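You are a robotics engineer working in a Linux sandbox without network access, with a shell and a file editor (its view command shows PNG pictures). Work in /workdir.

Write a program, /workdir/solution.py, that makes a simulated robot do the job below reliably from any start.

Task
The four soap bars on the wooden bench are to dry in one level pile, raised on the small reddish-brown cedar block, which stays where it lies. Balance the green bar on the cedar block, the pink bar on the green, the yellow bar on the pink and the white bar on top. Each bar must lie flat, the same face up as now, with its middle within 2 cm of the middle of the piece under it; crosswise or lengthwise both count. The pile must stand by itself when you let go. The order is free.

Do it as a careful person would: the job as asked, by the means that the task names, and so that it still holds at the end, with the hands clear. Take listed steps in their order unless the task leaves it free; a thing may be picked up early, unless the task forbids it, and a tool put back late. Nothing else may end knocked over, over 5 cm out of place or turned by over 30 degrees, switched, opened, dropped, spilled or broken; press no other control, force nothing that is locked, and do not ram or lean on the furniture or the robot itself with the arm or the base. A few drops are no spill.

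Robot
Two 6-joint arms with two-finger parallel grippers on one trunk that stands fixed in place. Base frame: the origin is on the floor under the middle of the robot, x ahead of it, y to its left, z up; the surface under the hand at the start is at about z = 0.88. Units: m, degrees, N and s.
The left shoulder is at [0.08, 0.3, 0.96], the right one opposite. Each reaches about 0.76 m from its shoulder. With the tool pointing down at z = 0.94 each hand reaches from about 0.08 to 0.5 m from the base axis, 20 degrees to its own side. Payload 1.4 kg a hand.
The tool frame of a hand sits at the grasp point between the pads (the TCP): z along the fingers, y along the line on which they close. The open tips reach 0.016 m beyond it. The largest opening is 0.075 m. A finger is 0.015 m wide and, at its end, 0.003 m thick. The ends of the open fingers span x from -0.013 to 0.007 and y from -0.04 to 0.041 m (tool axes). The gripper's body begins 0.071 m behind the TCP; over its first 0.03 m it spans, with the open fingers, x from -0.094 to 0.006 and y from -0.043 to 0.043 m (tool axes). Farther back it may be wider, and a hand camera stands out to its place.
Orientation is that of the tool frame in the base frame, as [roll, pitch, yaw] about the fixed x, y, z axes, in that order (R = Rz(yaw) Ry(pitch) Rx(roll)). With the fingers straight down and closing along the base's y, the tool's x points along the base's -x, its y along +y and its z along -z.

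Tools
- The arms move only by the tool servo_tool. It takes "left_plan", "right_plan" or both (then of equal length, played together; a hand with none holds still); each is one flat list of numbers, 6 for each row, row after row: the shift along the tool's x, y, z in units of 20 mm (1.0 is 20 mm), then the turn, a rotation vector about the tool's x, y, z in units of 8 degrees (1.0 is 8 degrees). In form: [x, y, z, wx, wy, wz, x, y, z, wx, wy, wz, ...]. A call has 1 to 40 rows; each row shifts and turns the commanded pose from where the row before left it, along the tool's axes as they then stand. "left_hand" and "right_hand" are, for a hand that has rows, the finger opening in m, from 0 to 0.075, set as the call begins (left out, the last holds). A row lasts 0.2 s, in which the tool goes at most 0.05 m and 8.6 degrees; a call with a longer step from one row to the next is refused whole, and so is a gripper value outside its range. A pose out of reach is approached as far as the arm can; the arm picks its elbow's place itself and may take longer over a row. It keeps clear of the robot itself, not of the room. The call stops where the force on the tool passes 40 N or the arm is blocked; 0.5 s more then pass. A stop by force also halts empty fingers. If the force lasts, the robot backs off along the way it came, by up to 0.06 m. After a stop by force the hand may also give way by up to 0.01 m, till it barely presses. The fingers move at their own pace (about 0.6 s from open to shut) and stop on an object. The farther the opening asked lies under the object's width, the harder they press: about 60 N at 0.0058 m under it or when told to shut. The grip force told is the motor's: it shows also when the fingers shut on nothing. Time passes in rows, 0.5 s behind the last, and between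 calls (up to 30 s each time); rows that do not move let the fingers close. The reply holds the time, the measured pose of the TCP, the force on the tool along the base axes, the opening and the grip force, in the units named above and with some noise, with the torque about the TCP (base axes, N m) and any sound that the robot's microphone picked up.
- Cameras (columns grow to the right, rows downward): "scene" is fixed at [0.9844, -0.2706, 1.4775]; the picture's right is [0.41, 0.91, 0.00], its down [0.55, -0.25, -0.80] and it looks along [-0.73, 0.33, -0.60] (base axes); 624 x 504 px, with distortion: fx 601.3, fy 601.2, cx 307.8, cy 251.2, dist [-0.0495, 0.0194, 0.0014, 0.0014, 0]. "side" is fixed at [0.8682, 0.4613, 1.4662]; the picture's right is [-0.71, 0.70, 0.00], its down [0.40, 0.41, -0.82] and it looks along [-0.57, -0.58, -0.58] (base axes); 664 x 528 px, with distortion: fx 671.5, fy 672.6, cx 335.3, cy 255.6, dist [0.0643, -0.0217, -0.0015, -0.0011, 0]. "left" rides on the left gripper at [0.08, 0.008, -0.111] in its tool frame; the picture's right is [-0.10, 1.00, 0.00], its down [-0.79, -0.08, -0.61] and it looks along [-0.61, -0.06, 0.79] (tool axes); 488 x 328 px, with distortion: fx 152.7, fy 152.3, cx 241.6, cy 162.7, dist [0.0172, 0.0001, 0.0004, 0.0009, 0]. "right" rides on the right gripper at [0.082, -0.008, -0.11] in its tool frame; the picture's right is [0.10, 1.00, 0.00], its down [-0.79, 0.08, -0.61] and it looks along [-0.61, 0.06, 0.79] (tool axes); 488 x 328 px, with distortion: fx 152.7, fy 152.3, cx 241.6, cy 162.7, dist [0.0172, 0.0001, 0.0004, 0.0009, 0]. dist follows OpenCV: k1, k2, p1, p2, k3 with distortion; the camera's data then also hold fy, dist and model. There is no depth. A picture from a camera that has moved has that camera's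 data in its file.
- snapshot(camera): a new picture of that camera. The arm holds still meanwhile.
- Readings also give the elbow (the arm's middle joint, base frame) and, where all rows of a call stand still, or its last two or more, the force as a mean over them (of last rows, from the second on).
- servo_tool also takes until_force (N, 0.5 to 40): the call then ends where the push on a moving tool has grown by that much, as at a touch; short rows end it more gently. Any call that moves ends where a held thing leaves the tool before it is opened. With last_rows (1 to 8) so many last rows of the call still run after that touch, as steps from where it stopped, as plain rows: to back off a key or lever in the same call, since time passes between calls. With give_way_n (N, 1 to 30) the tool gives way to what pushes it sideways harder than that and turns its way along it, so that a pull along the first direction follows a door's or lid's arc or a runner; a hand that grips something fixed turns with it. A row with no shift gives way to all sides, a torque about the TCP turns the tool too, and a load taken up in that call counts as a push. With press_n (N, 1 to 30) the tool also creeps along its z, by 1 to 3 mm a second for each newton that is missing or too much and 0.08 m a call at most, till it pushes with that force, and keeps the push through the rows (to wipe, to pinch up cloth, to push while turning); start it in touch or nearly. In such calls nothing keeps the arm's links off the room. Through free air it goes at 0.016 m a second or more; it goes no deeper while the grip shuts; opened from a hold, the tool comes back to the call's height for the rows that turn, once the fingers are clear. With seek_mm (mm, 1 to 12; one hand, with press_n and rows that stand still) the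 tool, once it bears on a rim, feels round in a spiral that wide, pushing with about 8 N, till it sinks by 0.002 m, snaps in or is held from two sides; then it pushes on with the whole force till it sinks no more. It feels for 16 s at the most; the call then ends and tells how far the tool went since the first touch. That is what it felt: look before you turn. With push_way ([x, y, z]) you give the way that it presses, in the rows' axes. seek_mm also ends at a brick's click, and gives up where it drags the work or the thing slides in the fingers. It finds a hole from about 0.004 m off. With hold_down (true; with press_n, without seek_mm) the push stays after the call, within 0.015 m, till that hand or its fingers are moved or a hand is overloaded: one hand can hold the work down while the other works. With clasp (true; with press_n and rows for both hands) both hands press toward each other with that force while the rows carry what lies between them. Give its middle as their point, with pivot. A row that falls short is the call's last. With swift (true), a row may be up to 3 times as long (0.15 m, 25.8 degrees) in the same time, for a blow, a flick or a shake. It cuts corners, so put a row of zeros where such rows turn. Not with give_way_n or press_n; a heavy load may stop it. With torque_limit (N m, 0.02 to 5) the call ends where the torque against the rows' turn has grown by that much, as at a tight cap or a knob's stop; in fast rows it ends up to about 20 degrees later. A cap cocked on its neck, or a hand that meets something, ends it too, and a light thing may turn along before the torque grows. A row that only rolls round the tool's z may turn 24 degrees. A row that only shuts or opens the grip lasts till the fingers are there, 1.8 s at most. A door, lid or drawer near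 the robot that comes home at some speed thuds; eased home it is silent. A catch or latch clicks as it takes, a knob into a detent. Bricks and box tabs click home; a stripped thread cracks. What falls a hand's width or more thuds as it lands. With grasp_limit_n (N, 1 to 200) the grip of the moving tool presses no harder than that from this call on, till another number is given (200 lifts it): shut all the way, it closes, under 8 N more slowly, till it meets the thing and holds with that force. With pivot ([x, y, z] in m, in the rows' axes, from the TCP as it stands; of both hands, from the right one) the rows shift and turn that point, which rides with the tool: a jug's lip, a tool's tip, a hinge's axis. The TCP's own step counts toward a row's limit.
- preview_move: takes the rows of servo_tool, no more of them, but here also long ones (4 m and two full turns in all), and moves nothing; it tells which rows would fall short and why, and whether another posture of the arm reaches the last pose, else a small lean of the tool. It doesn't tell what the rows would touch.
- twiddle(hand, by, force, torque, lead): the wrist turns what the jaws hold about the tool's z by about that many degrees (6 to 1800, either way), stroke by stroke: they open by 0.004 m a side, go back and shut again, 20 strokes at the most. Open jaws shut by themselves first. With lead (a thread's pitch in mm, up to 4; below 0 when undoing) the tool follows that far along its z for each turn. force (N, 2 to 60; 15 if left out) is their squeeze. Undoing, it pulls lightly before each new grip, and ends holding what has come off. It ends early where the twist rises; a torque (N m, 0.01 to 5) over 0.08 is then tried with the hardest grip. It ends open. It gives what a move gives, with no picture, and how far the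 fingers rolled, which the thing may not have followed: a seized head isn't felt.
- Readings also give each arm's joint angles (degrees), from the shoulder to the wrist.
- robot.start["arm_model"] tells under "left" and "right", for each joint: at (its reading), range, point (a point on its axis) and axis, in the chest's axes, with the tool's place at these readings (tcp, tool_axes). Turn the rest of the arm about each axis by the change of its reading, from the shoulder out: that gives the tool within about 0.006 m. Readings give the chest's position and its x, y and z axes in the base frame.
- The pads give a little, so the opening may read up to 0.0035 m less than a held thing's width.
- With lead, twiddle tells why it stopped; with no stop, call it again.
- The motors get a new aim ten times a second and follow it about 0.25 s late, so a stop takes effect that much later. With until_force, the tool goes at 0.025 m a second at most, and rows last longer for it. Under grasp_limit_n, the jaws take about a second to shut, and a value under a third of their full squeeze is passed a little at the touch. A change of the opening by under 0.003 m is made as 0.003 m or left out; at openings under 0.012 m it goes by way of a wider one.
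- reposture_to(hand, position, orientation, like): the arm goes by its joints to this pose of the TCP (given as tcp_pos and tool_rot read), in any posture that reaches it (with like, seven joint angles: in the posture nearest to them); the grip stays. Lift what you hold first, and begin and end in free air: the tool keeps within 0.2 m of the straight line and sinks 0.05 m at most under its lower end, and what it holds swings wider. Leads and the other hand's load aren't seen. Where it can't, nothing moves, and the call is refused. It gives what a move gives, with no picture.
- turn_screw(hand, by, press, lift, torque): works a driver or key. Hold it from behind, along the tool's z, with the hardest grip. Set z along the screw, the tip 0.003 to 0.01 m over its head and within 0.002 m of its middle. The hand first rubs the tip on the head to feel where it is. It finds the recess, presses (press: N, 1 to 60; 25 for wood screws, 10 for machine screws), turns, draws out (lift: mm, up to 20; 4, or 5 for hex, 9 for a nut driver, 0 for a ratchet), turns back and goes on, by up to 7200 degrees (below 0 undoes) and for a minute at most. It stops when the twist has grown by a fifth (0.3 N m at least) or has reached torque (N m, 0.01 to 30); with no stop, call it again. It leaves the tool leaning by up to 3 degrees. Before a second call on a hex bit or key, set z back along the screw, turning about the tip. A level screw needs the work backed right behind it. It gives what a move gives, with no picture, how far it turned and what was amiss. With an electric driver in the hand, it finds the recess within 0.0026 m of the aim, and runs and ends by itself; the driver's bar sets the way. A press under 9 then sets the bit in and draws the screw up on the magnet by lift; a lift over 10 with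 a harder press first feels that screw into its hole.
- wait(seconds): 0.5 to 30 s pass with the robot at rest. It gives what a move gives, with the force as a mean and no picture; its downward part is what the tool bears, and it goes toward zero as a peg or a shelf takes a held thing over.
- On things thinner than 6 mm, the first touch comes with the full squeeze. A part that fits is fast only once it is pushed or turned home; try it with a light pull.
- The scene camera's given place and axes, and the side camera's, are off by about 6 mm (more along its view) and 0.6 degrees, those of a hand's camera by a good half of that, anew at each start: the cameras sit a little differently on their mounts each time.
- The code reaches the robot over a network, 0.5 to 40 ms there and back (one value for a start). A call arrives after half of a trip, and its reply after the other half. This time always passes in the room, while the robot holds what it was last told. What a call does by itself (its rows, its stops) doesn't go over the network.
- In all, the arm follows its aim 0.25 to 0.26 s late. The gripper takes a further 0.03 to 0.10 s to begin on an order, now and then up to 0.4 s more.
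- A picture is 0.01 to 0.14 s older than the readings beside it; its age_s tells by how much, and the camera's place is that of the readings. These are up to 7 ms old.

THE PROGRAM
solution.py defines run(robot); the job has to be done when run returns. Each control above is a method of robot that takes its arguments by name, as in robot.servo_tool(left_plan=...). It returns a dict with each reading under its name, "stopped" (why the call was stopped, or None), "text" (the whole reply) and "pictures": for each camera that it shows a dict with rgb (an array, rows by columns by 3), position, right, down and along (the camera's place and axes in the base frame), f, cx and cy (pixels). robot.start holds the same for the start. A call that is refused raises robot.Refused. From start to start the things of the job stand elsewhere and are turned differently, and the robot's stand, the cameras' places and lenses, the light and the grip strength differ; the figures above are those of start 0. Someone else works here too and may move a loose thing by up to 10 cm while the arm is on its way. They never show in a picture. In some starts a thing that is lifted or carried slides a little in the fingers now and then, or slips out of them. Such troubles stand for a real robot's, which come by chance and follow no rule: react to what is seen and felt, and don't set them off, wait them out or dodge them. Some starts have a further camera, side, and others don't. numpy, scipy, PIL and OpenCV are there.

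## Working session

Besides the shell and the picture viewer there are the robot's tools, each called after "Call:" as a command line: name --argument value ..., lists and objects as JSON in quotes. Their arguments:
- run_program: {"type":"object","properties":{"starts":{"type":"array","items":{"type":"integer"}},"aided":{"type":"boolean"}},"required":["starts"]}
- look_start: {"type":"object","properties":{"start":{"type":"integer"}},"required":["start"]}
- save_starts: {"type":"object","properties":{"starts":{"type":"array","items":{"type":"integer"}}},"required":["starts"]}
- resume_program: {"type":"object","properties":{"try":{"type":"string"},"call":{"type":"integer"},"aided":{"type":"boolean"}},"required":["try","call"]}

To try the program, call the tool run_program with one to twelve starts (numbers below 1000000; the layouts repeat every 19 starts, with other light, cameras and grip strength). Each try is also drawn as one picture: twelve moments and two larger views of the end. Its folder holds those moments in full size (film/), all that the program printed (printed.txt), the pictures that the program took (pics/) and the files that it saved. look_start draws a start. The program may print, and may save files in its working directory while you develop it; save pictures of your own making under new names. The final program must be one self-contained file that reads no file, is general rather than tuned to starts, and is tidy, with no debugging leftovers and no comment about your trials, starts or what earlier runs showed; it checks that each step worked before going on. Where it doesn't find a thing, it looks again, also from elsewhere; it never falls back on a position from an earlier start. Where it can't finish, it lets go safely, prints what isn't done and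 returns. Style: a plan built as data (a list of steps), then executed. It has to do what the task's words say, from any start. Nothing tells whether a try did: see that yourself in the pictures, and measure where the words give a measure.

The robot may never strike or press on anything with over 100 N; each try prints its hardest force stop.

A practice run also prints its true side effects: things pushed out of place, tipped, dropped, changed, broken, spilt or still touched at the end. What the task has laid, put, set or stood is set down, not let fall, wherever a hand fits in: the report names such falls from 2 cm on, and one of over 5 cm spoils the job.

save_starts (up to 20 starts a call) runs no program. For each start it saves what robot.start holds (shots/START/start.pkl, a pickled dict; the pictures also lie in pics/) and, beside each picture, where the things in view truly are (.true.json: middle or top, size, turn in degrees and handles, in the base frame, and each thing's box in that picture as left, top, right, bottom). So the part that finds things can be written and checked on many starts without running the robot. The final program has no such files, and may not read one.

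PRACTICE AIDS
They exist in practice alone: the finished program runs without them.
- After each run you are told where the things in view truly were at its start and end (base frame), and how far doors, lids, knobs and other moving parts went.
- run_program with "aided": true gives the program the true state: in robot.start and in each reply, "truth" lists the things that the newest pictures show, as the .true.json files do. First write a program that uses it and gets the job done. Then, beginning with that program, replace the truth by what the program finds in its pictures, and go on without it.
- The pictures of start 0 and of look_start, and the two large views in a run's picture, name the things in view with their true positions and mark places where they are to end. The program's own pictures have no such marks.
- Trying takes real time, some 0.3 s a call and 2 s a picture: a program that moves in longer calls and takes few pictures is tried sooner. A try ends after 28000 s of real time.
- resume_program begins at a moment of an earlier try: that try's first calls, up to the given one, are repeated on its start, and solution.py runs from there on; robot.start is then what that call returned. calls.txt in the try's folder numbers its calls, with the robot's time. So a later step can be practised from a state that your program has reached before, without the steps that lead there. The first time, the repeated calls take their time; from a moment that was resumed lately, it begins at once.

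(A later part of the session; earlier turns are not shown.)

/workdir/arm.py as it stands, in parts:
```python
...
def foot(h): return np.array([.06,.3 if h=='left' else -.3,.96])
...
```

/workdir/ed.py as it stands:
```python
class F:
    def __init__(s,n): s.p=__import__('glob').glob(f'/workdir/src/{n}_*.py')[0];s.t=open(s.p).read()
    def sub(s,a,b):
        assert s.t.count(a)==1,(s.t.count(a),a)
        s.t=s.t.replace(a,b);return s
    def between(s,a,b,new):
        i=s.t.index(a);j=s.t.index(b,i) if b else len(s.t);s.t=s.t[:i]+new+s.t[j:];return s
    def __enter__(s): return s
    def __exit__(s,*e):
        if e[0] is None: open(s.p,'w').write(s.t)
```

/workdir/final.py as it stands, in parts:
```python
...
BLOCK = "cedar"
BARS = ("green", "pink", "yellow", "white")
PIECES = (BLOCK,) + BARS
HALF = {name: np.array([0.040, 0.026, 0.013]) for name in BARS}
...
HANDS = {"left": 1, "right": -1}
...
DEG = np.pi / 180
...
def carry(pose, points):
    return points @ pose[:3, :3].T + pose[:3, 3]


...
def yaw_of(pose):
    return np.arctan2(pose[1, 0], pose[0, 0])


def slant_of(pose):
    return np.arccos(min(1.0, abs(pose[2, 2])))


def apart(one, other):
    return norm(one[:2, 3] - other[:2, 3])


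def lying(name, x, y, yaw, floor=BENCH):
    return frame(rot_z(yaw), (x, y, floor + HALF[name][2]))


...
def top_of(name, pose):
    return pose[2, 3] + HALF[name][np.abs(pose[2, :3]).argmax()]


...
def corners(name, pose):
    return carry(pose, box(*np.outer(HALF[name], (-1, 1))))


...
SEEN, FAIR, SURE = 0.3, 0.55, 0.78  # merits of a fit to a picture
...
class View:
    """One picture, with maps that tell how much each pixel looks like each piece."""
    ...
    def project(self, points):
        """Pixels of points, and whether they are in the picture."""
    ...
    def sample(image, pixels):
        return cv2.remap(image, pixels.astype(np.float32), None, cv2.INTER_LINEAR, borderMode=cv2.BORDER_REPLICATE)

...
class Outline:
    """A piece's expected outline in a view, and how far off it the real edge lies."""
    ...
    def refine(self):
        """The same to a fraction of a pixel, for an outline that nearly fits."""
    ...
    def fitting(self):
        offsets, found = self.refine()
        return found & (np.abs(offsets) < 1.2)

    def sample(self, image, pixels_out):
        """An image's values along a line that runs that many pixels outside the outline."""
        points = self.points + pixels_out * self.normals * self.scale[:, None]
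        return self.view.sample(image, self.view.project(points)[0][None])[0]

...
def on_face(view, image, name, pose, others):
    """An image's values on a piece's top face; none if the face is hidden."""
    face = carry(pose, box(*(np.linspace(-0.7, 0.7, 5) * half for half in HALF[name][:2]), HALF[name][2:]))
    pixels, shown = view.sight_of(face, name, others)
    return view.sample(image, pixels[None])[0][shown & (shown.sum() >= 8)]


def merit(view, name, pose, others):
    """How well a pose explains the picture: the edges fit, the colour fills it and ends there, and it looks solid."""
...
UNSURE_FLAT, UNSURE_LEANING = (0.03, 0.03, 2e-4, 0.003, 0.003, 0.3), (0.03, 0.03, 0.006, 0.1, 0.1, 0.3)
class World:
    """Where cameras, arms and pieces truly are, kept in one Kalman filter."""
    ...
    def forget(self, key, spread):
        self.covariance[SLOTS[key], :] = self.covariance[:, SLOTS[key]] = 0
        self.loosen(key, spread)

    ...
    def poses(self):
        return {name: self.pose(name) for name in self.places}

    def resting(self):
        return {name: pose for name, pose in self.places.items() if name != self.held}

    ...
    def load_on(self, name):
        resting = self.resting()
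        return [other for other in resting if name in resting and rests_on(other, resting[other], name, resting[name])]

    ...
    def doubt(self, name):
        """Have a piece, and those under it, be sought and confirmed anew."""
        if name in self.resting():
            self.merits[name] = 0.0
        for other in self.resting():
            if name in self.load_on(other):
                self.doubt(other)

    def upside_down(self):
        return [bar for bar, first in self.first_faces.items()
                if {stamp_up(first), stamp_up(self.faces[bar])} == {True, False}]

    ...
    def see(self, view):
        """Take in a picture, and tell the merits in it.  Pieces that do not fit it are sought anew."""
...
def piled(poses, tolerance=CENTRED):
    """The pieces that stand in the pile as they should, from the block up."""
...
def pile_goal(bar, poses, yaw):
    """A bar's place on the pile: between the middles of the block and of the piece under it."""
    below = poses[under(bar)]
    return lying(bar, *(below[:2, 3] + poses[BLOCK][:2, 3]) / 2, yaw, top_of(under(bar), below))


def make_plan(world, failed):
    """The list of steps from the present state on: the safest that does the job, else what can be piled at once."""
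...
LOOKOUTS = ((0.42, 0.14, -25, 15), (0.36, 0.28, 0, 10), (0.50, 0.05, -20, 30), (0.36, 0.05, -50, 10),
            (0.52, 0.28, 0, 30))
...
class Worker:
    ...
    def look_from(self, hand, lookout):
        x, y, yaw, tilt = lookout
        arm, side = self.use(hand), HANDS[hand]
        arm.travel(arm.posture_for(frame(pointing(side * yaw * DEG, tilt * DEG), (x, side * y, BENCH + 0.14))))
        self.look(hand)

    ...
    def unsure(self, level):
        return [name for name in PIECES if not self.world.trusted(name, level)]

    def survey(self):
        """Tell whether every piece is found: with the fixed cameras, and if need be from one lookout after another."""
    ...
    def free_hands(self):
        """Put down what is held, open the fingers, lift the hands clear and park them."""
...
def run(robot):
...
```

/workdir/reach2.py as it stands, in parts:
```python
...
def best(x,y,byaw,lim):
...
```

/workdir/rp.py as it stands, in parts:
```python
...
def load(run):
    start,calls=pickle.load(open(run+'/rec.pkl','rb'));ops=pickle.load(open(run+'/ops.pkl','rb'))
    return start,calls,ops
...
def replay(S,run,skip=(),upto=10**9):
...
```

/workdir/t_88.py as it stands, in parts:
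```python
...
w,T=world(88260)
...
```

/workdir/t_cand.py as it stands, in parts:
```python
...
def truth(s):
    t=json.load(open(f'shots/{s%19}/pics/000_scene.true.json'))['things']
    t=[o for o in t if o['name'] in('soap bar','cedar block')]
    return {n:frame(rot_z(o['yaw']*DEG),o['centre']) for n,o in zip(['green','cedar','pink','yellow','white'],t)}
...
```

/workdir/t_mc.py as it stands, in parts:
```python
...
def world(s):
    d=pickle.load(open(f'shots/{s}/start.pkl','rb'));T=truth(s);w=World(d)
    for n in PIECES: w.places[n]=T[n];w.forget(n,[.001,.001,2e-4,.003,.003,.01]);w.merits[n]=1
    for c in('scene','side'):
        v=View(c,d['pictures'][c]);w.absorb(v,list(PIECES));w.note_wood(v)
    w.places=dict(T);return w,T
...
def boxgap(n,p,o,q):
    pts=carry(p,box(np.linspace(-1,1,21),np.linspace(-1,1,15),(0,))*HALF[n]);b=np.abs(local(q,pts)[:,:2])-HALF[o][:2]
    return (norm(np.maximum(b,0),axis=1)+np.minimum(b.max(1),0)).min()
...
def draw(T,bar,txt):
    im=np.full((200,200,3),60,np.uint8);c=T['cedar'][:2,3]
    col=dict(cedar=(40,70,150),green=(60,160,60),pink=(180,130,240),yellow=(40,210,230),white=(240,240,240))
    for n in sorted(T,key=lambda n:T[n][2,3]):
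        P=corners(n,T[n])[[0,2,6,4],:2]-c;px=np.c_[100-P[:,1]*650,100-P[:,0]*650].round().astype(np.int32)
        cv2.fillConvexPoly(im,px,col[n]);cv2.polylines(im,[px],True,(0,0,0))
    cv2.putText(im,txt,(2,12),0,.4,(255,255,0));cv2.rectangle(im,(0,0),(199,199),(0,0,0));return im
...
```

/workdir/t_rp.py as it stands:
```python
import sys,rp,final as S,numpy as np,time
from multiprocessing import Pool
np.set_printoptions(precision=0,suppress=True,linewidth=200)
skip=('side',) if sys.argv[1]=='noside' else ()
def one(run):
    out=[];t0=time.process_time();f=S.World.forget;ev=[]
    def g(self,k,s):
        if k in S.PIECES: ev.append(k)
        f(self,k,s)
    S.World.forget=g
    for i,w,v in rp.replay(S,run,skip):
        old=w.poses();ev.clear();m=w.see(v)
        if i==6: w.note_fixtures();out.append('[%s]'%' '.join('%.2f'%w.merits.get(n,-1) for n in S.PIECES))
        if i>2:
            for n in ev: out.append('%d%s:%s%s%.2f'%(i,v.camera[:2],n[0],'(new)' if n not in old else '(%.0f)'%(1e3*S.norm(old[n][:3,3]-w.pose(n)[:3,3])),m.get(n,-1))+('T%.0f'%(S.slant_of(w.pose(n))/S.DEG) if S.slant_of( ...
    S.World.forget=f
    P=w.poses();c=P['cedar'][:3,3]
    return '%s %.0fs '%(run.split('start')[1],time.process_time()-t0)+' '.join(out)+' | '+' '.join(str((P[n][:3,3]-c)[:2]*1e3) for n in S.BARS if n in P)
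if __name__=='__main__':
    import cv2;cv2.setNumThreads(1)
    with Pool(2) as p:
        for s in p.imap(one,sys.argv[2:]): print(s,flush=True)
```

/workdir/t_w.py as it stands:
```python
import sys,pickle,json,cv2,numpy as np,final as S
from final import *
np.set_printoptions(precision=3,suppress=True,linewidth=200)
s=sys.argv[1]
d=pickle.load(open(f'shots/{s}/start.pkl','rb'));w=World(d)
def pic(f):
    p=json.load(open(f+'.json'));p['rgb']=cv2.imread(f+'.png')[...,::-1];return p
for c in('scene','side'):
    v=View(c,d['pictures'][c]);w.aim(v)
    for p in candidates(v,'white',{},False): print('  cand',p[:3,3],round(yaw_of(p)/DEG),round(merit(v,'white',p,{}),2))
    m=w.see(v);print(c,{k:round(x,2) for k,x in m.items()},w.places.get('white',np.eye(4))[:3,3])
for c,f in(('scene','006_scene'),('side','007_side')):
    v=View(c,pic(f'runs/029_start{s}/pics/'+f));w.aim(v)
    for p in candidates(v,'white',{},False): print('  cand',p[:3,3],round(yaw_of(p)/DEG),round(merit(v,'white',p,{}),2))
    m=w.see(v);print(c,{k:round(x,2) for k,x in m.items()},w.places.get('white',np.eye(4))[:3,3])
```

```bash
cd /workdir; cat > /tmp/e3.py <<'E'
from ed import F
with F('c') as c:
    c.sub("self.merits = {}  # the best that each piece has fitted a picture where it is now","self.merits = {}  # for each piece and camera, the best fit to a picture where the piece is now")
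    c.sub("        self.merits[name] = 1.0\n","        self.merits[name] = dict.fromkeys(HANDS, 1.0)\n")
    c.between("    def trusted(self, name, level):","    def doubt(",'''    def credit(self, name):
        """The mean merit of a piece in the two cameras that it fits best."""
        return np.mean(sorted(self.merits.get(name, {}).values())[-2:] or [0])

    def trusted(self, name, level):
        """Whether a piece, or one that it bears, has that credit.  One camera alone cannot make it sure."""
        return (self.credit(name) >= level and (level < SURE or len(self.merits[name]) > 1)
                or any(self.trusted(other, level) for other in self.load_on(name)))

''')
    c.sub("            self.merits[name] = 0.0\n","            self.merits[name] = {}\n")
    c.sub("max(FAIR, self.merits[name] + 0.1,","max(FAIR, self.credit(name) + 0.1,")
    c.sub('''                self.places[name], trial.places[name], self.merits[name] = pose, pose, needed - 0.1
                self.forget(name, UNSURE_FLAT if slant_of(pose) < 5 * DEG else UNSURE_LEANING)
                self.faces[name] = {}
''','''                self.places[name] = trial.places[name] = pose
                self.merits[name], self.faces[name] = {view.camera: needed - 0.1}, {}
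                self.forget(name, UNSURE_FLAT if slant_of(pose) < 5 * DEG else UNSURE_LEANING)
''')
    c.sub("            self.merits[name] = max(self.merits[name], score)\n","            self.merits[name][view.camera] = max(self.merits[name].get(view.camera, 0), score)\n")
with F('e') as e:
    e.sub('''        height = 0.0
        for _ in range(4):''','''        margin = 0.016 if len(self.world.places) == len(PIECES) else 0.042  # a lost bar may lie on top of a piece
        height = 0.0
        for _ in range(4):''')
    e.sub("corners(name, pose)[:, 2].max() + 0.016)","corners(name, pose)[:, 2].max() + margin)")
with F('f') as f:
    f.sub('''    def survey(self):
''','''    def survey(self, level=FAIR):
''')
    f.sub("if self.unsure(SURE if count < 2 else FAIR):","if self.unsure(SURE if count < 2 else level):")
    f.sub("        elif self.step is None:\n","        elif self.step is None and not self.unsure(FAIR):\n")
    f.sub('''    def build(self):
''','''    def undone(self):
        """The bars that are not seen to lie on the pile as the task asks."""
        standing = [name for name in piled(self.world.resting(), 0.02) if self.world.trusted(name, SEEN)]
        return [bar for bar in BARS if bar not in standing or bar in self.world.upside_down()]

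    def find_plan(self):
        """The steps that remain.  If there are none though bars are loose, these are looked at anew from all sides."""
        self.free_hands()
        plan = make_plan(self.world, self.failed) if self.survey() else []
        if plan or not self.undone():
            return plan
        for bar in self.undone():
            self.world.doubt(bar)
        self.look_from("left" if "left" in self.parked else "right", LOOKOUTS[0])
        self.free_hands()
        return make_plan(self.world, self.failed) if self.survey(SURE) else []

    def build(self):
''')
    f.sub('''                self.free_hands()
                plan = make_plan(self.world, self.failed) if self.survey() or self.survey() else []
''','''                plan = self.find_plan()
''')
    f.between("    world = worker.world\n","    print(\"Not in place","    undone = worker.undone()\n")
    f.sub('''        self.look_from("left" if "left" in self.parked else "right", LOOKOUTS[0])
        self.free_hands()
''','''        for hand in HANDS:
            self.look_from(hand, LOOKOUTS[0])
        self.free_hands()
''')
with F('z') as z:
    z.sub("w.places[n], w.merits[n], w.faces[n] = p, 1.0, {}","w.places[n], w.merits[n], w.faces[n] = p, dict(a=1, b=1), {}")
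E
PYTHONPATH=. python /tmp/e3.py && ./build.sh && sed -i "s/w.merits\[n\]=1$/w.merits[n]=dict(a=1,b=1)/" t_mc.py && sed -i "s/'%.2f'%w.merits.get(n,-1)/'%.2f'%w.credit(n)/" t_rp.py && python t_88.py | grep -v cand; python t_w.py 936482 | grep -v cand
cat > t_init.py <<'E'
"""belief after the start pictures, seen twice: t_init.py all|noside FROM TO"""
import sys,pickle,cv2,numpy as np
from final import *
from t_cand import truth
from multiprocessing import Pool
def one(s):
    d=pickle.load(open(f'shots/{s}/start.pkl','rb'));T=truth(s);w=World(d)
    for c in('scene','side')[:1+(sys.argv[1]=='all')]*2: w.see(View(c,d['pictures'][c]))
    return [(s,n,'none' if n not in w.places else 'ok' if apart(w.places[n],T[n])<.03 else 'WRONG',round(float(w.credit(n)),2),bool(w.trusted(n,SURE))) for n in PIECES]
if __name__=='__main__':
    cv2.setNumThreads(1)
    with Pool(2) as p: R=sum(p.map(one,range(int(sys.argv[2]),int(sys.argv[3])),1),[])
    print([r for r in R if r[2]!='ok']);print({n:(sum(r[4] for r in R if r[1]==n),min(r[3] for r in R if r[1:3]==(n,'ok'))) for n in PIECES})
E
time python t_init.py all 5000 5100; python t_init.py noside 5000 5100
```

```text
1797 solution.py
scene {'white': 0.82, 'yellow': 1.0} {'green': array([ 0.527, -0.022,  0.909]), 'cedar': array([ 0.527, -0.023,  0.888]), 'pink': array([ 0.526, -0.023,  0.935]), 'white': array([0.495, 0.193, 0.893]), 'yellow': array([0.505, 0.011, 0.961])} 0
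side {'white': 1.0, 'yellow': 0.98} {'green': array([ 0.527, -0.022,  0.909]), 'cedar': array([ 0.527, -0.023,  0.888]), 'pink': array([ 0.526, -0.023,  0.935]), 'white': array([0.495, 0.193, 0.893]), 'yellow': array([0.505, 0.011, 0.961])} 0
yR^ wL^
scene {'cedar': np.float64(0.96), 'green': np.float64(0.97), 'pink': np.float64(1.0), 'yellow': np.float64(0.97), 'white': np.float64(0.85)} [0.498 0.045 0.893]
side {'cedar': np.float64(0.83), 'green': np.float64(0.98), 'pink': np.float64(1.0), 'yellow': np.float64(1.0), 'white': np.float64(0.86)} [0.497 0.047 0.893]
scene {'cedar': np.float64(0.9), 'green': np.float64(1.0), 'pink': np.float64(1.0), 'yellow': np.float64(0.98), 'white': np.float64(0.85)} [0.497 0.047 0.893]
side {'cedar': np.float64(0.88), 'green': np.float64(1.0), 'pink': np.float64(0.98), 'yellow': np.float64(1.0), 'white': np.float64(0.85)} [0.497 0.047 0.893]
[]
{'cedar': (78, 0.65), 'green': (99, 0.72), 'pink': (99, 0.76), 'yellow': (99, 0.86), 'white': (91, 0.45)}
[(5024, 'cedar', 'none', 0.0, False), (5034, 'white', 'none', 0.0, False), (5053, 'white', 'none', 0.0, False), (5064, 'cedar', 'none', 0.0, False), (5072, 'white', 'none', 0.0, False), (5085, 'cedar', 'none', 0.0, False), (5085, 'white', 'none', 0.0, False), (5091, 'white', 'WRONG', 0.45, False)]
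{'cedar': (0, 0.45), 'green': (0, 0.67), 'pink': (0, 0.68), 'yellow': (0, 0.81), 'white': (0, 0.45)}
real	3m9.862s
user	6m11.960s
sys	0m2.950s
```

```bash
cd /workdir; grep -c "def credit" final.py; time timeout 560 python t_rp.py all runs/023_start21 runs/023_start22 runs/023_start28 runs/023_start29 runs/014_start12 runs/014_start16 runs/013_start23 runs/013_start26 runs/012_start4 runs/012_start20 runs/012_start25 runs/012_start27 runs/012_start36 runs/014_start24 runs/014_start37 runs/013_start33 2>&1 | cut -c1-330
```

```text
1
21 46s [0.86 0.99 0.99 1.00 1.00] 122sc:w(new)0.97 | [ 1. -1.] [0. 1.] [-0.  1.] [-1. -0.]
22 53s [0.92 0.97 1.00 0.92 0.99] 49sc:p(new)1.00 107sc:y(new)0.65 | [ 0. -0.] [1. 0.] [ 1. -0.] [0. 1.]
28 29s [0.90 1.00 1.00 1.00 1.00] 96le:y(2)0.92 | [2. 1.] [1. 2.] [2. 2.] [0. 1.]
29 39s [0.90 0.98 1.00 0.99 0.96] | [1. 1.] [ 1. -0.] [-1. -0.] [ 1. -2.]
12 60s [0.76 1.00 0.98 1.00 0.98] 62sc:p(8)1.00 62sc:y(new)0.99 72sc:p(7)1.00 | [-0.  1.] [1. 2.] [0. 1.] [ 2. -1.]
16 31s [0.81 0.99 1.00 0.99 0.96] 15sc:g(new)0.97 56sc:y(new)1.00 65sc:w(new)0.94 | [4. 2.] [2. 2.] [-0.  1.] [-0. -0.]
23 38s [0.97 1.00 1.00 1.00 0.99] 64sc:w(new)0.95 | [-1.  2.] [1. 1.] [-1. -0.] [3. 1.]
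26 32s [0.83 0.87 1.00 0.95 0.98] 63sc:y(new)0.89 | [ 2. -1.] [ 1. -1.] [ 5. -4.] [ 2. -4.]
4 23s [0.83 0.94 0.85 0.93 1.00] | [-0.  1.] [ 2. -2.] [1. 0.] [1. 1.]
20 34s [0.94 0.84 0.98 1.00 0.97] | [1. 0.] [ 4. -1.] [ 2. -0.] [ 2. -1.]
25 21s 4ri:c(234)0.83 [0.71 0.86 0.95 0.99 0.93] | [ 0. -1.] [ 0. -1.] [ 1. -1.] [ 1. -1.]
27 22s [0.53 1.00 1.00 0.81 0.85] | [1. 1.] [1. 0.] [0. 1.] [1. 2.]
36 21s [0.79 1.00 1.00 1.00 0.92] | [1. 0.] [1. 0.] [ 2. -0.] [ 3. -1.]
24 46s [0.87 1.00 1.00 0.99 1.00] 15sc:g(new)0.97 70sc:w(new)0.95 79sc:w(new)0.93T90 | [0. 0.] [ 0. -2.] [-0. -1.] [ 62. 144.]
37 39s 3sc:w(new)0.89 [0.83 0.87 1.00 1.00 0.90] 49sc:y(new)1.00 64sc:y(new)1.00T90 | [1. 0.] [ 3. -1.] [ 76. 106.] [-90. 240.]
33 95s [0.94 1.00 0.89 1.00 0.98] 34le:g(2)0.92 46sc:y(new)0.95T89 | [0. 1.] [-1. -0.] [ 59. -87.] [-110.   50.]
real	5m50.322s
user	10m25.631s
sys	0m4.636s
```

```bash
cd /workdir; cat > t_sol.py <<'E'
import sys,rp,final as S,numpy as np,pickle
from final import *
from multiprocessing import Pool
def one(run):
    out=[]
    for i,w,v in rp.replay(S,run):
        m=w.see(v);P=w.poses()
        if i<=6: out.append(('log',run[5:],i,v.camera,round(float(m.get('cedar',-1)),2),P['cedar'][:2,3].round(3) if 'cedar' in P else None))
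        for n in m:
            o=Outline(v,n,P[n],P);top=on_face(v,v.light,n,P[n],P)
            if len(top) and o.foot.sum()>=6 and o.fitting().sum()>.6*o.open.sum():
                r=[]
                for inset in(.005+0*o.scale,np.minimum(.005,-o.normals[:,2]*HALF[n][2]),np.minimum(.005,-o.normals[:,2]*HALF[n][2]*.7)):
                    sh=np.median(top)-o.sample(v.light,-(inset/o.scale)[:,None])[o.foot]
                    r.append(min(1,np.median(np.abs(sh))/.15))
                out.append((n,'held' if n==w.held else 'hand' if v.camera in HANDS else 'fixed',*r))
    return out
if __name__=='__main__':
    cv2.setNumThreads(1)
    with Pool(2) as p: R=sum(p.map(one,sys.argv[1:],1),[])
    for r in R:
        if r[0]=='log' and r[1][-2:] in('25','27'): print(*r[1:])
    for n in PIECES:
        for k in('fixed','hand','held'):
            A=np.array([r[2:] for r in R if r[:2]==(n,k)])
            if len(A): print(n,k,len(A),'share<.8',(A<.8).mean(0).round(2),'share<.4',(A<.4).mean(0).round(2))
E
time timeout 570 python t_sol.py runs/012_start25 runs/012_start27 runs/012_start36 runs/012_start4 runs/023_start28 runs/023_start29 runs/014_start16 runs/013_start26 runs/012_start20 runs/013_start23
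```

```text
012_start25 1 scene 0.63 [ 0.715 -0.189]
012_start25 2 scene 0.59 [ 0.715 -0.189]
012_start25 3 left -1.0 [ 0.714 -0.192]
012_start25 4 right 0.83 [ 0.505 -0.087]
012_start25 5 scene 0.49 [ 0.505 -0.087]
012_start25 6 right 0.94 [ 0.505 -0.086]
012_start27 1 scene 0.7 [0.517 0.066]
012_start27 2 scene 0.78 [0.518 0.066]
012_start27 3 left -1.0 [0.519 0.066]
012_start27 4 right -1.0 [0.523 0.072]
012_start27 5 scene 0.84 [0.524 0.072]
012_start27 6 left 0.21 [0.523 0.072]
cedar fixed 95 share<.8 [0.   0.   0.01] share<.4 [0. 0. 0.]
cedar hand 74 share<.8 [0.09 0.07 0.07] share<.4 [0.05 0.04 0.04]
green fixed 139 share<.8 [0.04 0.04 0.04] share<.4 [0.02 0.02 0.02]
green hand 112 share<.8 [0.42 0.42 0.42] share<.4 [0.21 0.21 0.21]
green held 71 share<.8 [0.2  0.2  0.21] share<.4 [0.06 0.06 0.06]
pink fixed 145 share<.8 [0.01 0.01 0.02] share<.4 [0.01 0.01 0.01]
pink hand 139 share<.8 [0.13 0.13 0.12] share<.4 [0.04 0.01 0.01]
pink held 90 share<.8 [0.22 0.22 0.22] share<.4 [0.12 0.12 0.12]
yellow fixed 225 share<.8 [0.09 0.09 0.08] share<.4 [0.06 0.06 0.04]
yellow hand 158 share<.8 [0.2  0.2  0.18] share<.4 [0.11 0.12 0.11]
yellow held 54 share<.8 [0.06 0.06 0.06] share<.4 [0.04 0.04 0.04]
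white fixed 238 share<.8 [0.07 0.08 0.09] share<.4 [0.04 0.03 0.  ]
white hand 125 share<.8 [0.08 0.09 0.08] share<.4 [0.04 0.03 0.04]
white held 75 share<.8 [0.27 0.27 0.27] share<.4 [0.11 0.11 0.11]
real	2m26.229s
user	4m35.975s
sys	0m1.900s
```

```bash
cd /workdir; cat > t_c.py <<'E'
import sys,rp,final as S,numpy as np
from final import *
I=[]
for run,views in(('runs/012_start25',(2,4,5,6)),('runs/012_start27',(3,4,5,6))):
    for i,w,v in rp.replay(S,run,upto=6):
        m=w.see(v)
        if i in views:
            P=w.poses();o=Outline(v,'cedar',P['cedar'],P);px,_=v.project(o.points);off,found=o.refine();mm=px.mean(0);z=100/np.ptp(px,axis=0).max()
            M=np.float32([[z,0,115-z*mm[0]],[0,z,105-z*mm[1]]]);ims=[cv2.warpAffine(x.astype(np.uint8),M,(230,200)) for x in(v.rgb[...,::-1],np.dstack([v.likeness['cedar']*255]*3))]
            for q,f,e,op in zip(px,found,off,o.open): cv2.circle(ims[0],tuple(np.int32(M@[*q,1])),1,(0,255,0) if f and abs(e)<1.2 else (0,0,255) if f else (255,0,0) if op else (0,0,0),-1)
            cv2.putText(ims[0],'%d %s %.2f z%.1f'%(i,v.camera,merit(v,'cedar',P['cedar'],P),z),(2,14),0,.5,(255,255,0));I+=ims
cv2.imwrite('m.png',np.vstack([np.hstack(I[i:i+8]) for i in range(0,len(I),8)]))
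E
python t_c.py
```

```text
(no output)
```

View /workdir/m.png

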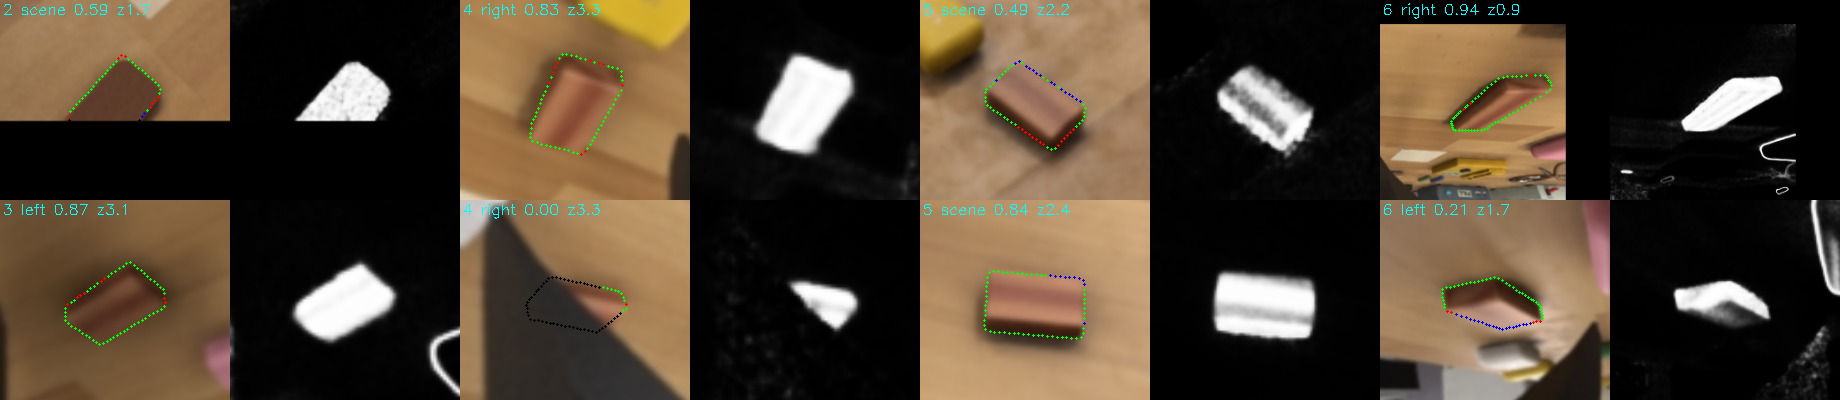

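```bash
cd /workdir; cat > /tmp/e4.py <<'E'
from ed import F
with F('b') as b:
    b.sub('''    if len(light) and foot.sum() >= 6:
''','''    if name in PLAIN_COLOURED and len(light) and foot.sum() >= 6:
''')
    b.sub('''# A bar has a stamp''','''PLAIN_COLOURED = ("white", BLOCK)  # flat things such as paper and leather have these colours too
# A bar has a stamp''')
    b.sub('''(0.9 if name in BARS[:3] else 0.4)''','''(0.4 if name in PLAIN_COLOURED else 0.9)''')
E
PYTHONPATH=. python /tmp/e4.py && ./build.sh; grep -n "^FAKE" src/z_debug.py
```

```text
1798 solution.py
7:FAKE, NOSIDE = "", 0
```

Call:
run_program --starts '[936482,88260,5036,5018]'

```text
start 936482: the program ran to its end; ended at 217 s after 166 calls; force stops 0; side effects: none; picture: runs/036_start936482/film.png
truly, at the start (base frame, m): soap bar middle [0.535, -0.12, 0.893], turned -180.0 degrees; cedar block middle [0.547, -0.041, 0.888], turned -26.0 degrees; soap bar middle [0.568, 0.228, 0.893], turned 90.0 degrees; soap bar middle [0.435, -0.063, 0.893], turned -180.0 degrees; soap bar middle [0.494, 0.049, 0.893], turned 90.0 degrees; folded glasses middle [0.657, 0.28, 0.901], turned -80.0 degrees; denim pocket middle [0.664, -0.417, 0.881], its own corners [[0.737, -0.496, 0.881], [0.741, -0.349, 0.881], [0.594, -0.341, 0.883], [0.59, -0.488, 0.881]], 100% lying open; rechargeable battery middle [0.687, 0.404, 0.901], turned -90.0 degrees; rechargeable battery middle [0.687, 0.42, 0.901], turned -90.0 degrees; bobbin winder power switch middle [0.639, 0.525, 0.897], turned to -0.0 degrees (shut 0.0, open 50.0); laundry card middle [0.657, -0.075, 0.88], turned -90.0 degrees; bobbin winder middle [0.687, 0.471, 0.922], turned -90.0 degrees; thread spool middle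 [0.699, 0.455, 0.942], turned 90.0 degrees; leather tab middle [0.717, -0.2, 0.882], turned -85.0 degrees; iron-on patch middle [0.652, -0.57, 0.881], turned -82.0 degrees; bobbin winder spindle middle [0.692, 0.52, 0.924], turned to -0.0 degrees (shut 0.0, open 360.0)
truly, at the end (base frame, m): soap bar middle [0.548, -0.043, 0.909], turned -117.0 degrees; cedar block middle [0.547, -0.041, 0.888], turned -26.0 degrees; soap bar middle [0.548, -0.043, 0.935], turned 154.0 degrees; soap bar middle [0.548, -0.043, 0.961], turned -117.0 degrees; soap bar middle [0.55, -0.044, 0.987], turned 154.0 degrees; bobbin winder power switch middle [0.639, 0.525, 0.897], turned to -0.0 degrees (shut 0.0, open 50.0); denim pocket middle [0.664, -0.417, 0.881], its own corners [[0.737, -0.496, 0.881], [0.741, -0.349, 0.881], [0.594, -0.341, 0.883], [0.59, -0.488, 0.881]], 100% lying open; folded glasses middle [0.657, 0.28, 0.901], turned -80.0 degrees; iron-on patch middle [0.652, -0.57, 0.881], turned -82.0 degrees
truly, parts that move: bobbin winder power switch turns from 0 (shut) to 50 (open) degrees: -0 at the start, -0 to -0 on the way, -0 at the end; bobbin winder spindle turns from 0 (shut) to 360 (open) degrees: -0 at the start, -0 to -0 on the way, -0 at the end; battery tester test button slides from 0 (shut) to 3 (open) mm: -0 at the start, -0 to -0 on the way, -0 at the end; eyelet press lever turns from 0 (shut) to 28 (open) degrees: -0 at the start, -0 to -0 on the way, -0 at the end; ultrasonic cleaner start button slides from 0 (shut) to 3 (open) mm: -0 at the start, -0 to -0 on the way, -0 at the end
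The four bars stand on the block.

start 88260: the program ran to its end; ended at 198 s after 140 calls; force stops 0; side effects: none; picture: runs/036_start88260/film.png
truly, at the start (base frame, m): soap bar middle [0.42, -0.145, 0.893], turned -180.0 degrees; cedar block middle [0.527, -0.023, 0.888], turned -62.0 degrees; soap bar middle [0.481, 0.3, 0.893], turned 90.0 degrees; soap bar middle [0.466, 0.065, 0.893], turned -180.0 degrees; soap bar middle [0.495, 0.193, 0.893], turned 90.0 degrees; folded glasses middle [0.657, 0.33, 0.901], turned -80.0 degrees; denim pocket middle [0.664, -0.367, 0.881], its own corners [[0.737, -0.446, 0.881], [0.741, -0.299, 0.881], [0.594, -0.291, 0.883], [0.59, -0.438, 0.881]], 100% lying open; iron-on patch middle [0.652, -0.52, 0.881], turned -82.0 degrees; rechargeable battery middle [0.687, 0.454, 0.901], turned -90.0 degrees; rechargeable battery middle [0.687, 0.47, 0.901], turned -90.0 degrees; battery tester test button middle [0.669, 0.09, 0.903], slid to -0.0 (shut 0.0, open 0.003); battery tester middle [0.687, 0.11, 0.896], turned -90.0 degrees; bobbin winder power switch middle [0.639, 0.575, 0.897], turned to -0.0 degrees (shut 0.0, open 50.0); leather tab middle [0.717, -0.15, 0.882], turned -85.0 degrees; laundry card middle [0.657, -0.025, 0.88], turned -90.0 degrees; thread spool middle [0.699, 0.505, 0.942], turned 90.0 degrees
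truly, at the end (base frame, m): soap bar middle [0.528, -0.022, 0.909], turned -151.0 degrees; cedar block middle [0.527, -0.023, 0.888], turned -62.0 degrees; soap bar middle [0.526, -0.023, 0.935], turned -62.0 degrees; soap bar middle [0.527, -0.024, 0.961], turned -152.0 degrees; soap bar middle [0.526, -0.024, 0.987], turned 117.0 degrees; iron-on patch middle [0.652, -0.52, 0.881], turned -82.0 degrees; folded glasses middle [0.657, 0.33, 0.901], turned -80.0 degrees; denim pocket middle [0.664, -0.367, 0.881], its own corners [[0.737, -0.446, 0.881], [0.741, -0.299, 0.881], [0.594, -0.291, 0.883], [0.59, -0.438, 0.881]], 100% lying open
truly, parts that move: battery tester test button slides from 0 (shut) to 3 (open) mm: -0 at the start, -0 to -0 on the way, -0 at the end; bobbin winder power switch turns from 0 (shut) to 50 (open) degrees: -0 at the start, -0 to -0 on the way, -0 at the end; bobbin winder spindle turns from 0 (shut) to 360 (open) degrees: -0 at the start, -0 to -0 on the way, -0 at the end
The four bars stand on the block.

start 5036: the program ran to its end; ended at 223 s after 183 calls; force stops 0; side effects: none; picture: runs/036_start5036/film.png
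truly, at the start (base frame, m): soap bar middle [0.528, -0.224, 0.893], turned -180.0 degrees; cedar block middle [0.584, 0.098, 0.888], turned 3.0 degrees; soap bar middle [0.511, 0.084, 0.893], turned 90.0 degrees; soap bar middle [0.55, -0.069, 0.893], turned -180.0 degrees; soap bar middle [0.391, 0.17, 0.893], turned 90.0 degrees; folded glasses middle [0.657, 0.28, 0.901], turned -80.0 degrees; denim pocket middle [0.664, -0.417, 0.881], its own corners [[0.737, -0.496, 0.881], [0.741, -0.349, 0.881], [0.594, -0.341, 0.883], [0.59, -0.488, 0.881]], 100% lying open; rechargeable battery middle [0.687, 0.404, 0.901], turned -90.0 degrees; rechargeable battery middle [0.687, 0.42, 0.901], turned -90.0 degrees; bobbin winder power switch middle [0.639, 0.525, 0.897], turned to -0.0 degrees (shut 0.0, open 50.0); laundry card middle [0.657, -0.075, 0.88], turned -90.0 degrees; leather tab middle [0.717, -0.2, 0.882], turned -85.0 degrees; bobbin winder middle [0.687, 0.471, 0.922], turned -90.0 degrees; thread spool middle [0.699, 0.455, 0.942], turned 90.0 degrees; iron-on patch middle [0.652, -0.57, 0.881], turned -82.0 degrees; battery drawer middle [0.715, -0.245, 0.723], slid to 0.0 (shut 0.0, open 0.52)
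truly, at the end (base frame, m): soap bar middle [0.586, 0.098, 0.909], turned -177.0 degrees; cedar block middle [0.584, 0.098, 0.888], turned 3.0 degrees; soap bar middle [0.585, 0.097, 0.935], turned -177.0 degrees; soap bar middle [0.586, 0.098, 0.961], turned -177.0 degrees; soap bar middle [0.585, 0.096, 0.987], turned -177.0 degrees; bobbin winder power switch middle [0.639, 0.525, 0.897], turned to -0.0 degrees (shut 0.0, open 50.0)
truly, parts that move: bobbin winder power switch turns from 0 (shut) to 50 (open) degrees: -0 at the start, -0 to -0 on the way, -0 at the end; battery drawer slides from 0 (shut) to 520 (open) mm: 0 at the start, 0 to 0 on the way, 0 at the end; battery tester test button slides from 0 (shut) to 3 (open) mm: -0 at the start, -0 to -0 on the way, -0 at the end; button drawer slides from 0 (shut) to 520 (open) mm: 0 at the start, 0 to 0 on the way, 0 at the end; eyelet press lever turns from 0 (shut) to 28 (open) degrees: -0 at the start, -0 to -0 on the way, -0 at the end
The four bars stand on the block.

start 5018: the program ran to its end; ended at 195 s after 161 calls; force stops 0; side effects: none; picture: runs/036_start5018/film.png
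truly, at the start (base frame, m): soap bar middle [0.531, -0.251, 0.893], turned -180.0 degrees; cedar block middle [0.491, -0.081, 0.888], turned -180.0 degrees; soap bar middle [0.558, 0.075, 0.893], turned 90.0 degrees; soap bar middle [0.475, -0.161, 0.893], turned -180.0 degrees; soap bar middle [0.395, 0.024, 0.893], turned 90.0 degrees; folded glasses middle [0.657, 0.23, 0.901], turned -80.0 degrees; bobbin winder power switch middle [0.639, 0.475, 0.897], turned to -0.0 degrees (shut 0.0, open 50.0); rechargeable battery middle [0.687, 0.354, 0.901], turned -90.0 degrees; rechargeable battery middle [0.687, 0.37, 0.901], turned -90.0 degrees; laundry card middle [0.657, -0.125, 0.88], turned -90.0 degrees; denim pocket middle [0.664, -0.467, 0.881], its own corners [[0.737, -0.546, 0.881], [0.741, -0.399, 0.881], [0.594, -0.391, 0.883], [0.59, -0.538, 0.881]], 100% lying open; bobbin winder middle [0.687, 0.421, 0.922], turned -90.0 degrees; thread spool middle [0.699, 0.405, 0.942], turned 90.0 degrees; leather tab middle [0.717, -0.25, 0.882], turned -85.0 degrees; bobbin winder spindle middle [0.692, 0.47, 0.924], turned to -0.0 degrees (shut 0.0, open 360.0); spare bobbin middle [0.657, 0.55, 0.886], turned 90.0 degrees
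truly, at the end (base frame, m): soap bar middle [0.492, -0.082, 0.909], turned -180.0 degrees; cedar block middle [0.491, -0.081, 0.888], turned -180.0 degrees; soap bar middle [0.492, -0.081, 0.935], turned -180.0 degrees; soap bar middle [0.492, -0.078, 0.961], turned -180.0 degrees; soap bar middle [0.493, -0.079, 0.987], turned 0.0 degrees; denim pocket middle [0.664, -0.467, 0.881], its own corners [[0.737, -0.546, 0.881], [0.741, -0.399, 0.881], [0.594, -0.391, 0.883], [0.59, -0.538, 0.881]], 100% lying open
truly, parts that move: bobbin winder power switch turns from 0 (shut) to 50 (open) degrees: -0 at the start, -0 to -0 on the way, -0 at the end; bobbin winder spindle turns from 0 (shut) to 360 (open) degrees: -0 at the start, -0 to -0 on the way, -0 at the end; battery tester test button slides from 0 (shut) to 3 (open) mm: -0 at the start, -0 to -0 on the way, -0 at the end; eyelet press lever turns from 0 (shut) to 28 (open) degrees: -0 at the start, -0 to -0 on the way, -0 at the end
The four bars stand on the block.
```

```bash
cd /workdir; cp -r src src_v7; cat > t_mc2.py <<'E'
"""planner completeness with a bar fallen on top of the pile or of a loose bar: t_mc2.py N SEED"""
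import t_mc
from t_mc import *
def case(i):
    rng=np.random.default_rng(i);w,T=world(i%19)
    k=rng.integers(0,4);yaw=yaw_of(T['cedar'])
    for b in BARS[:k]: T[b]=pile_goal(b,T,yaw+rng.integers(2)*np.pi/2)
    bar=BARS[k];sup=PIECES[k] if rng.random()<.7 or k==3 else BARS[rng.integers(k+1,4)]
    for _ in range(1000):
        x,y=carry(T[sup],rng.uniform(-1,1,(1,3))*HALF[sup]*.97)[0,:2];p=lying(bar,x,y,rng.normal(0,.7),top_of(sup,T[sup]))
        if apart(p,T[sup])>.012 and all(boxgap(bar,p,o,T[o])>0 for o in T if o not in(bar,sup) and top_of(o,T[o])>top_of(sup,T[sup])+.001): break
    T[bar]=p;w.places=dict(T);return w,T,bar,k,0
t_mc.case=case
if __name__=='__main__':
    cv2.setNumThreads(1);ids=list(range(int(sys.argv[2]),int(sys.argv[2])+int(sys.argv[1])))
    with Pool(2) as p: R=p.map(one,ids,1)
    bad=[r for r in R if not r[1]]
    print(len(R),'cases, unsolved',len(bad),[(r[0],r[5]) for r in bad],'max time %.0f'%max(r[4] for r in R))
    import collections;print(collections.Counter(r[5].count('>') for r in R))
    I=[draw(r[6],r[7],'%d k%d x%.2f'%(r[0],r[2],r[6]['cedar'][0,3])) for r in bad[:32]]
    if I:
        while len(I)%8: I.append(I[0]*0)
        cv2.imwrite('m.png',np.vstack([np.hstack(I[i:i+8]) for i in range(0,len(I),8)]))
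E
time timeout 570 python t_mc2.py 190 0
```

```text
190 cases, unsolved 0 [] max time 3
Counter({0: 148, 1: 35, 2: 7})
real	1m34.693s
user	3m5.022s
sys	0m1.712s
```

```bash
cd /workdir; sed -i 's/^FAKE, NOSIDE = .*/FAKE, NOSIDE = "drop", 0/' src/z_debug.py; ./build.sh
```

```text
1798 solution.py
```

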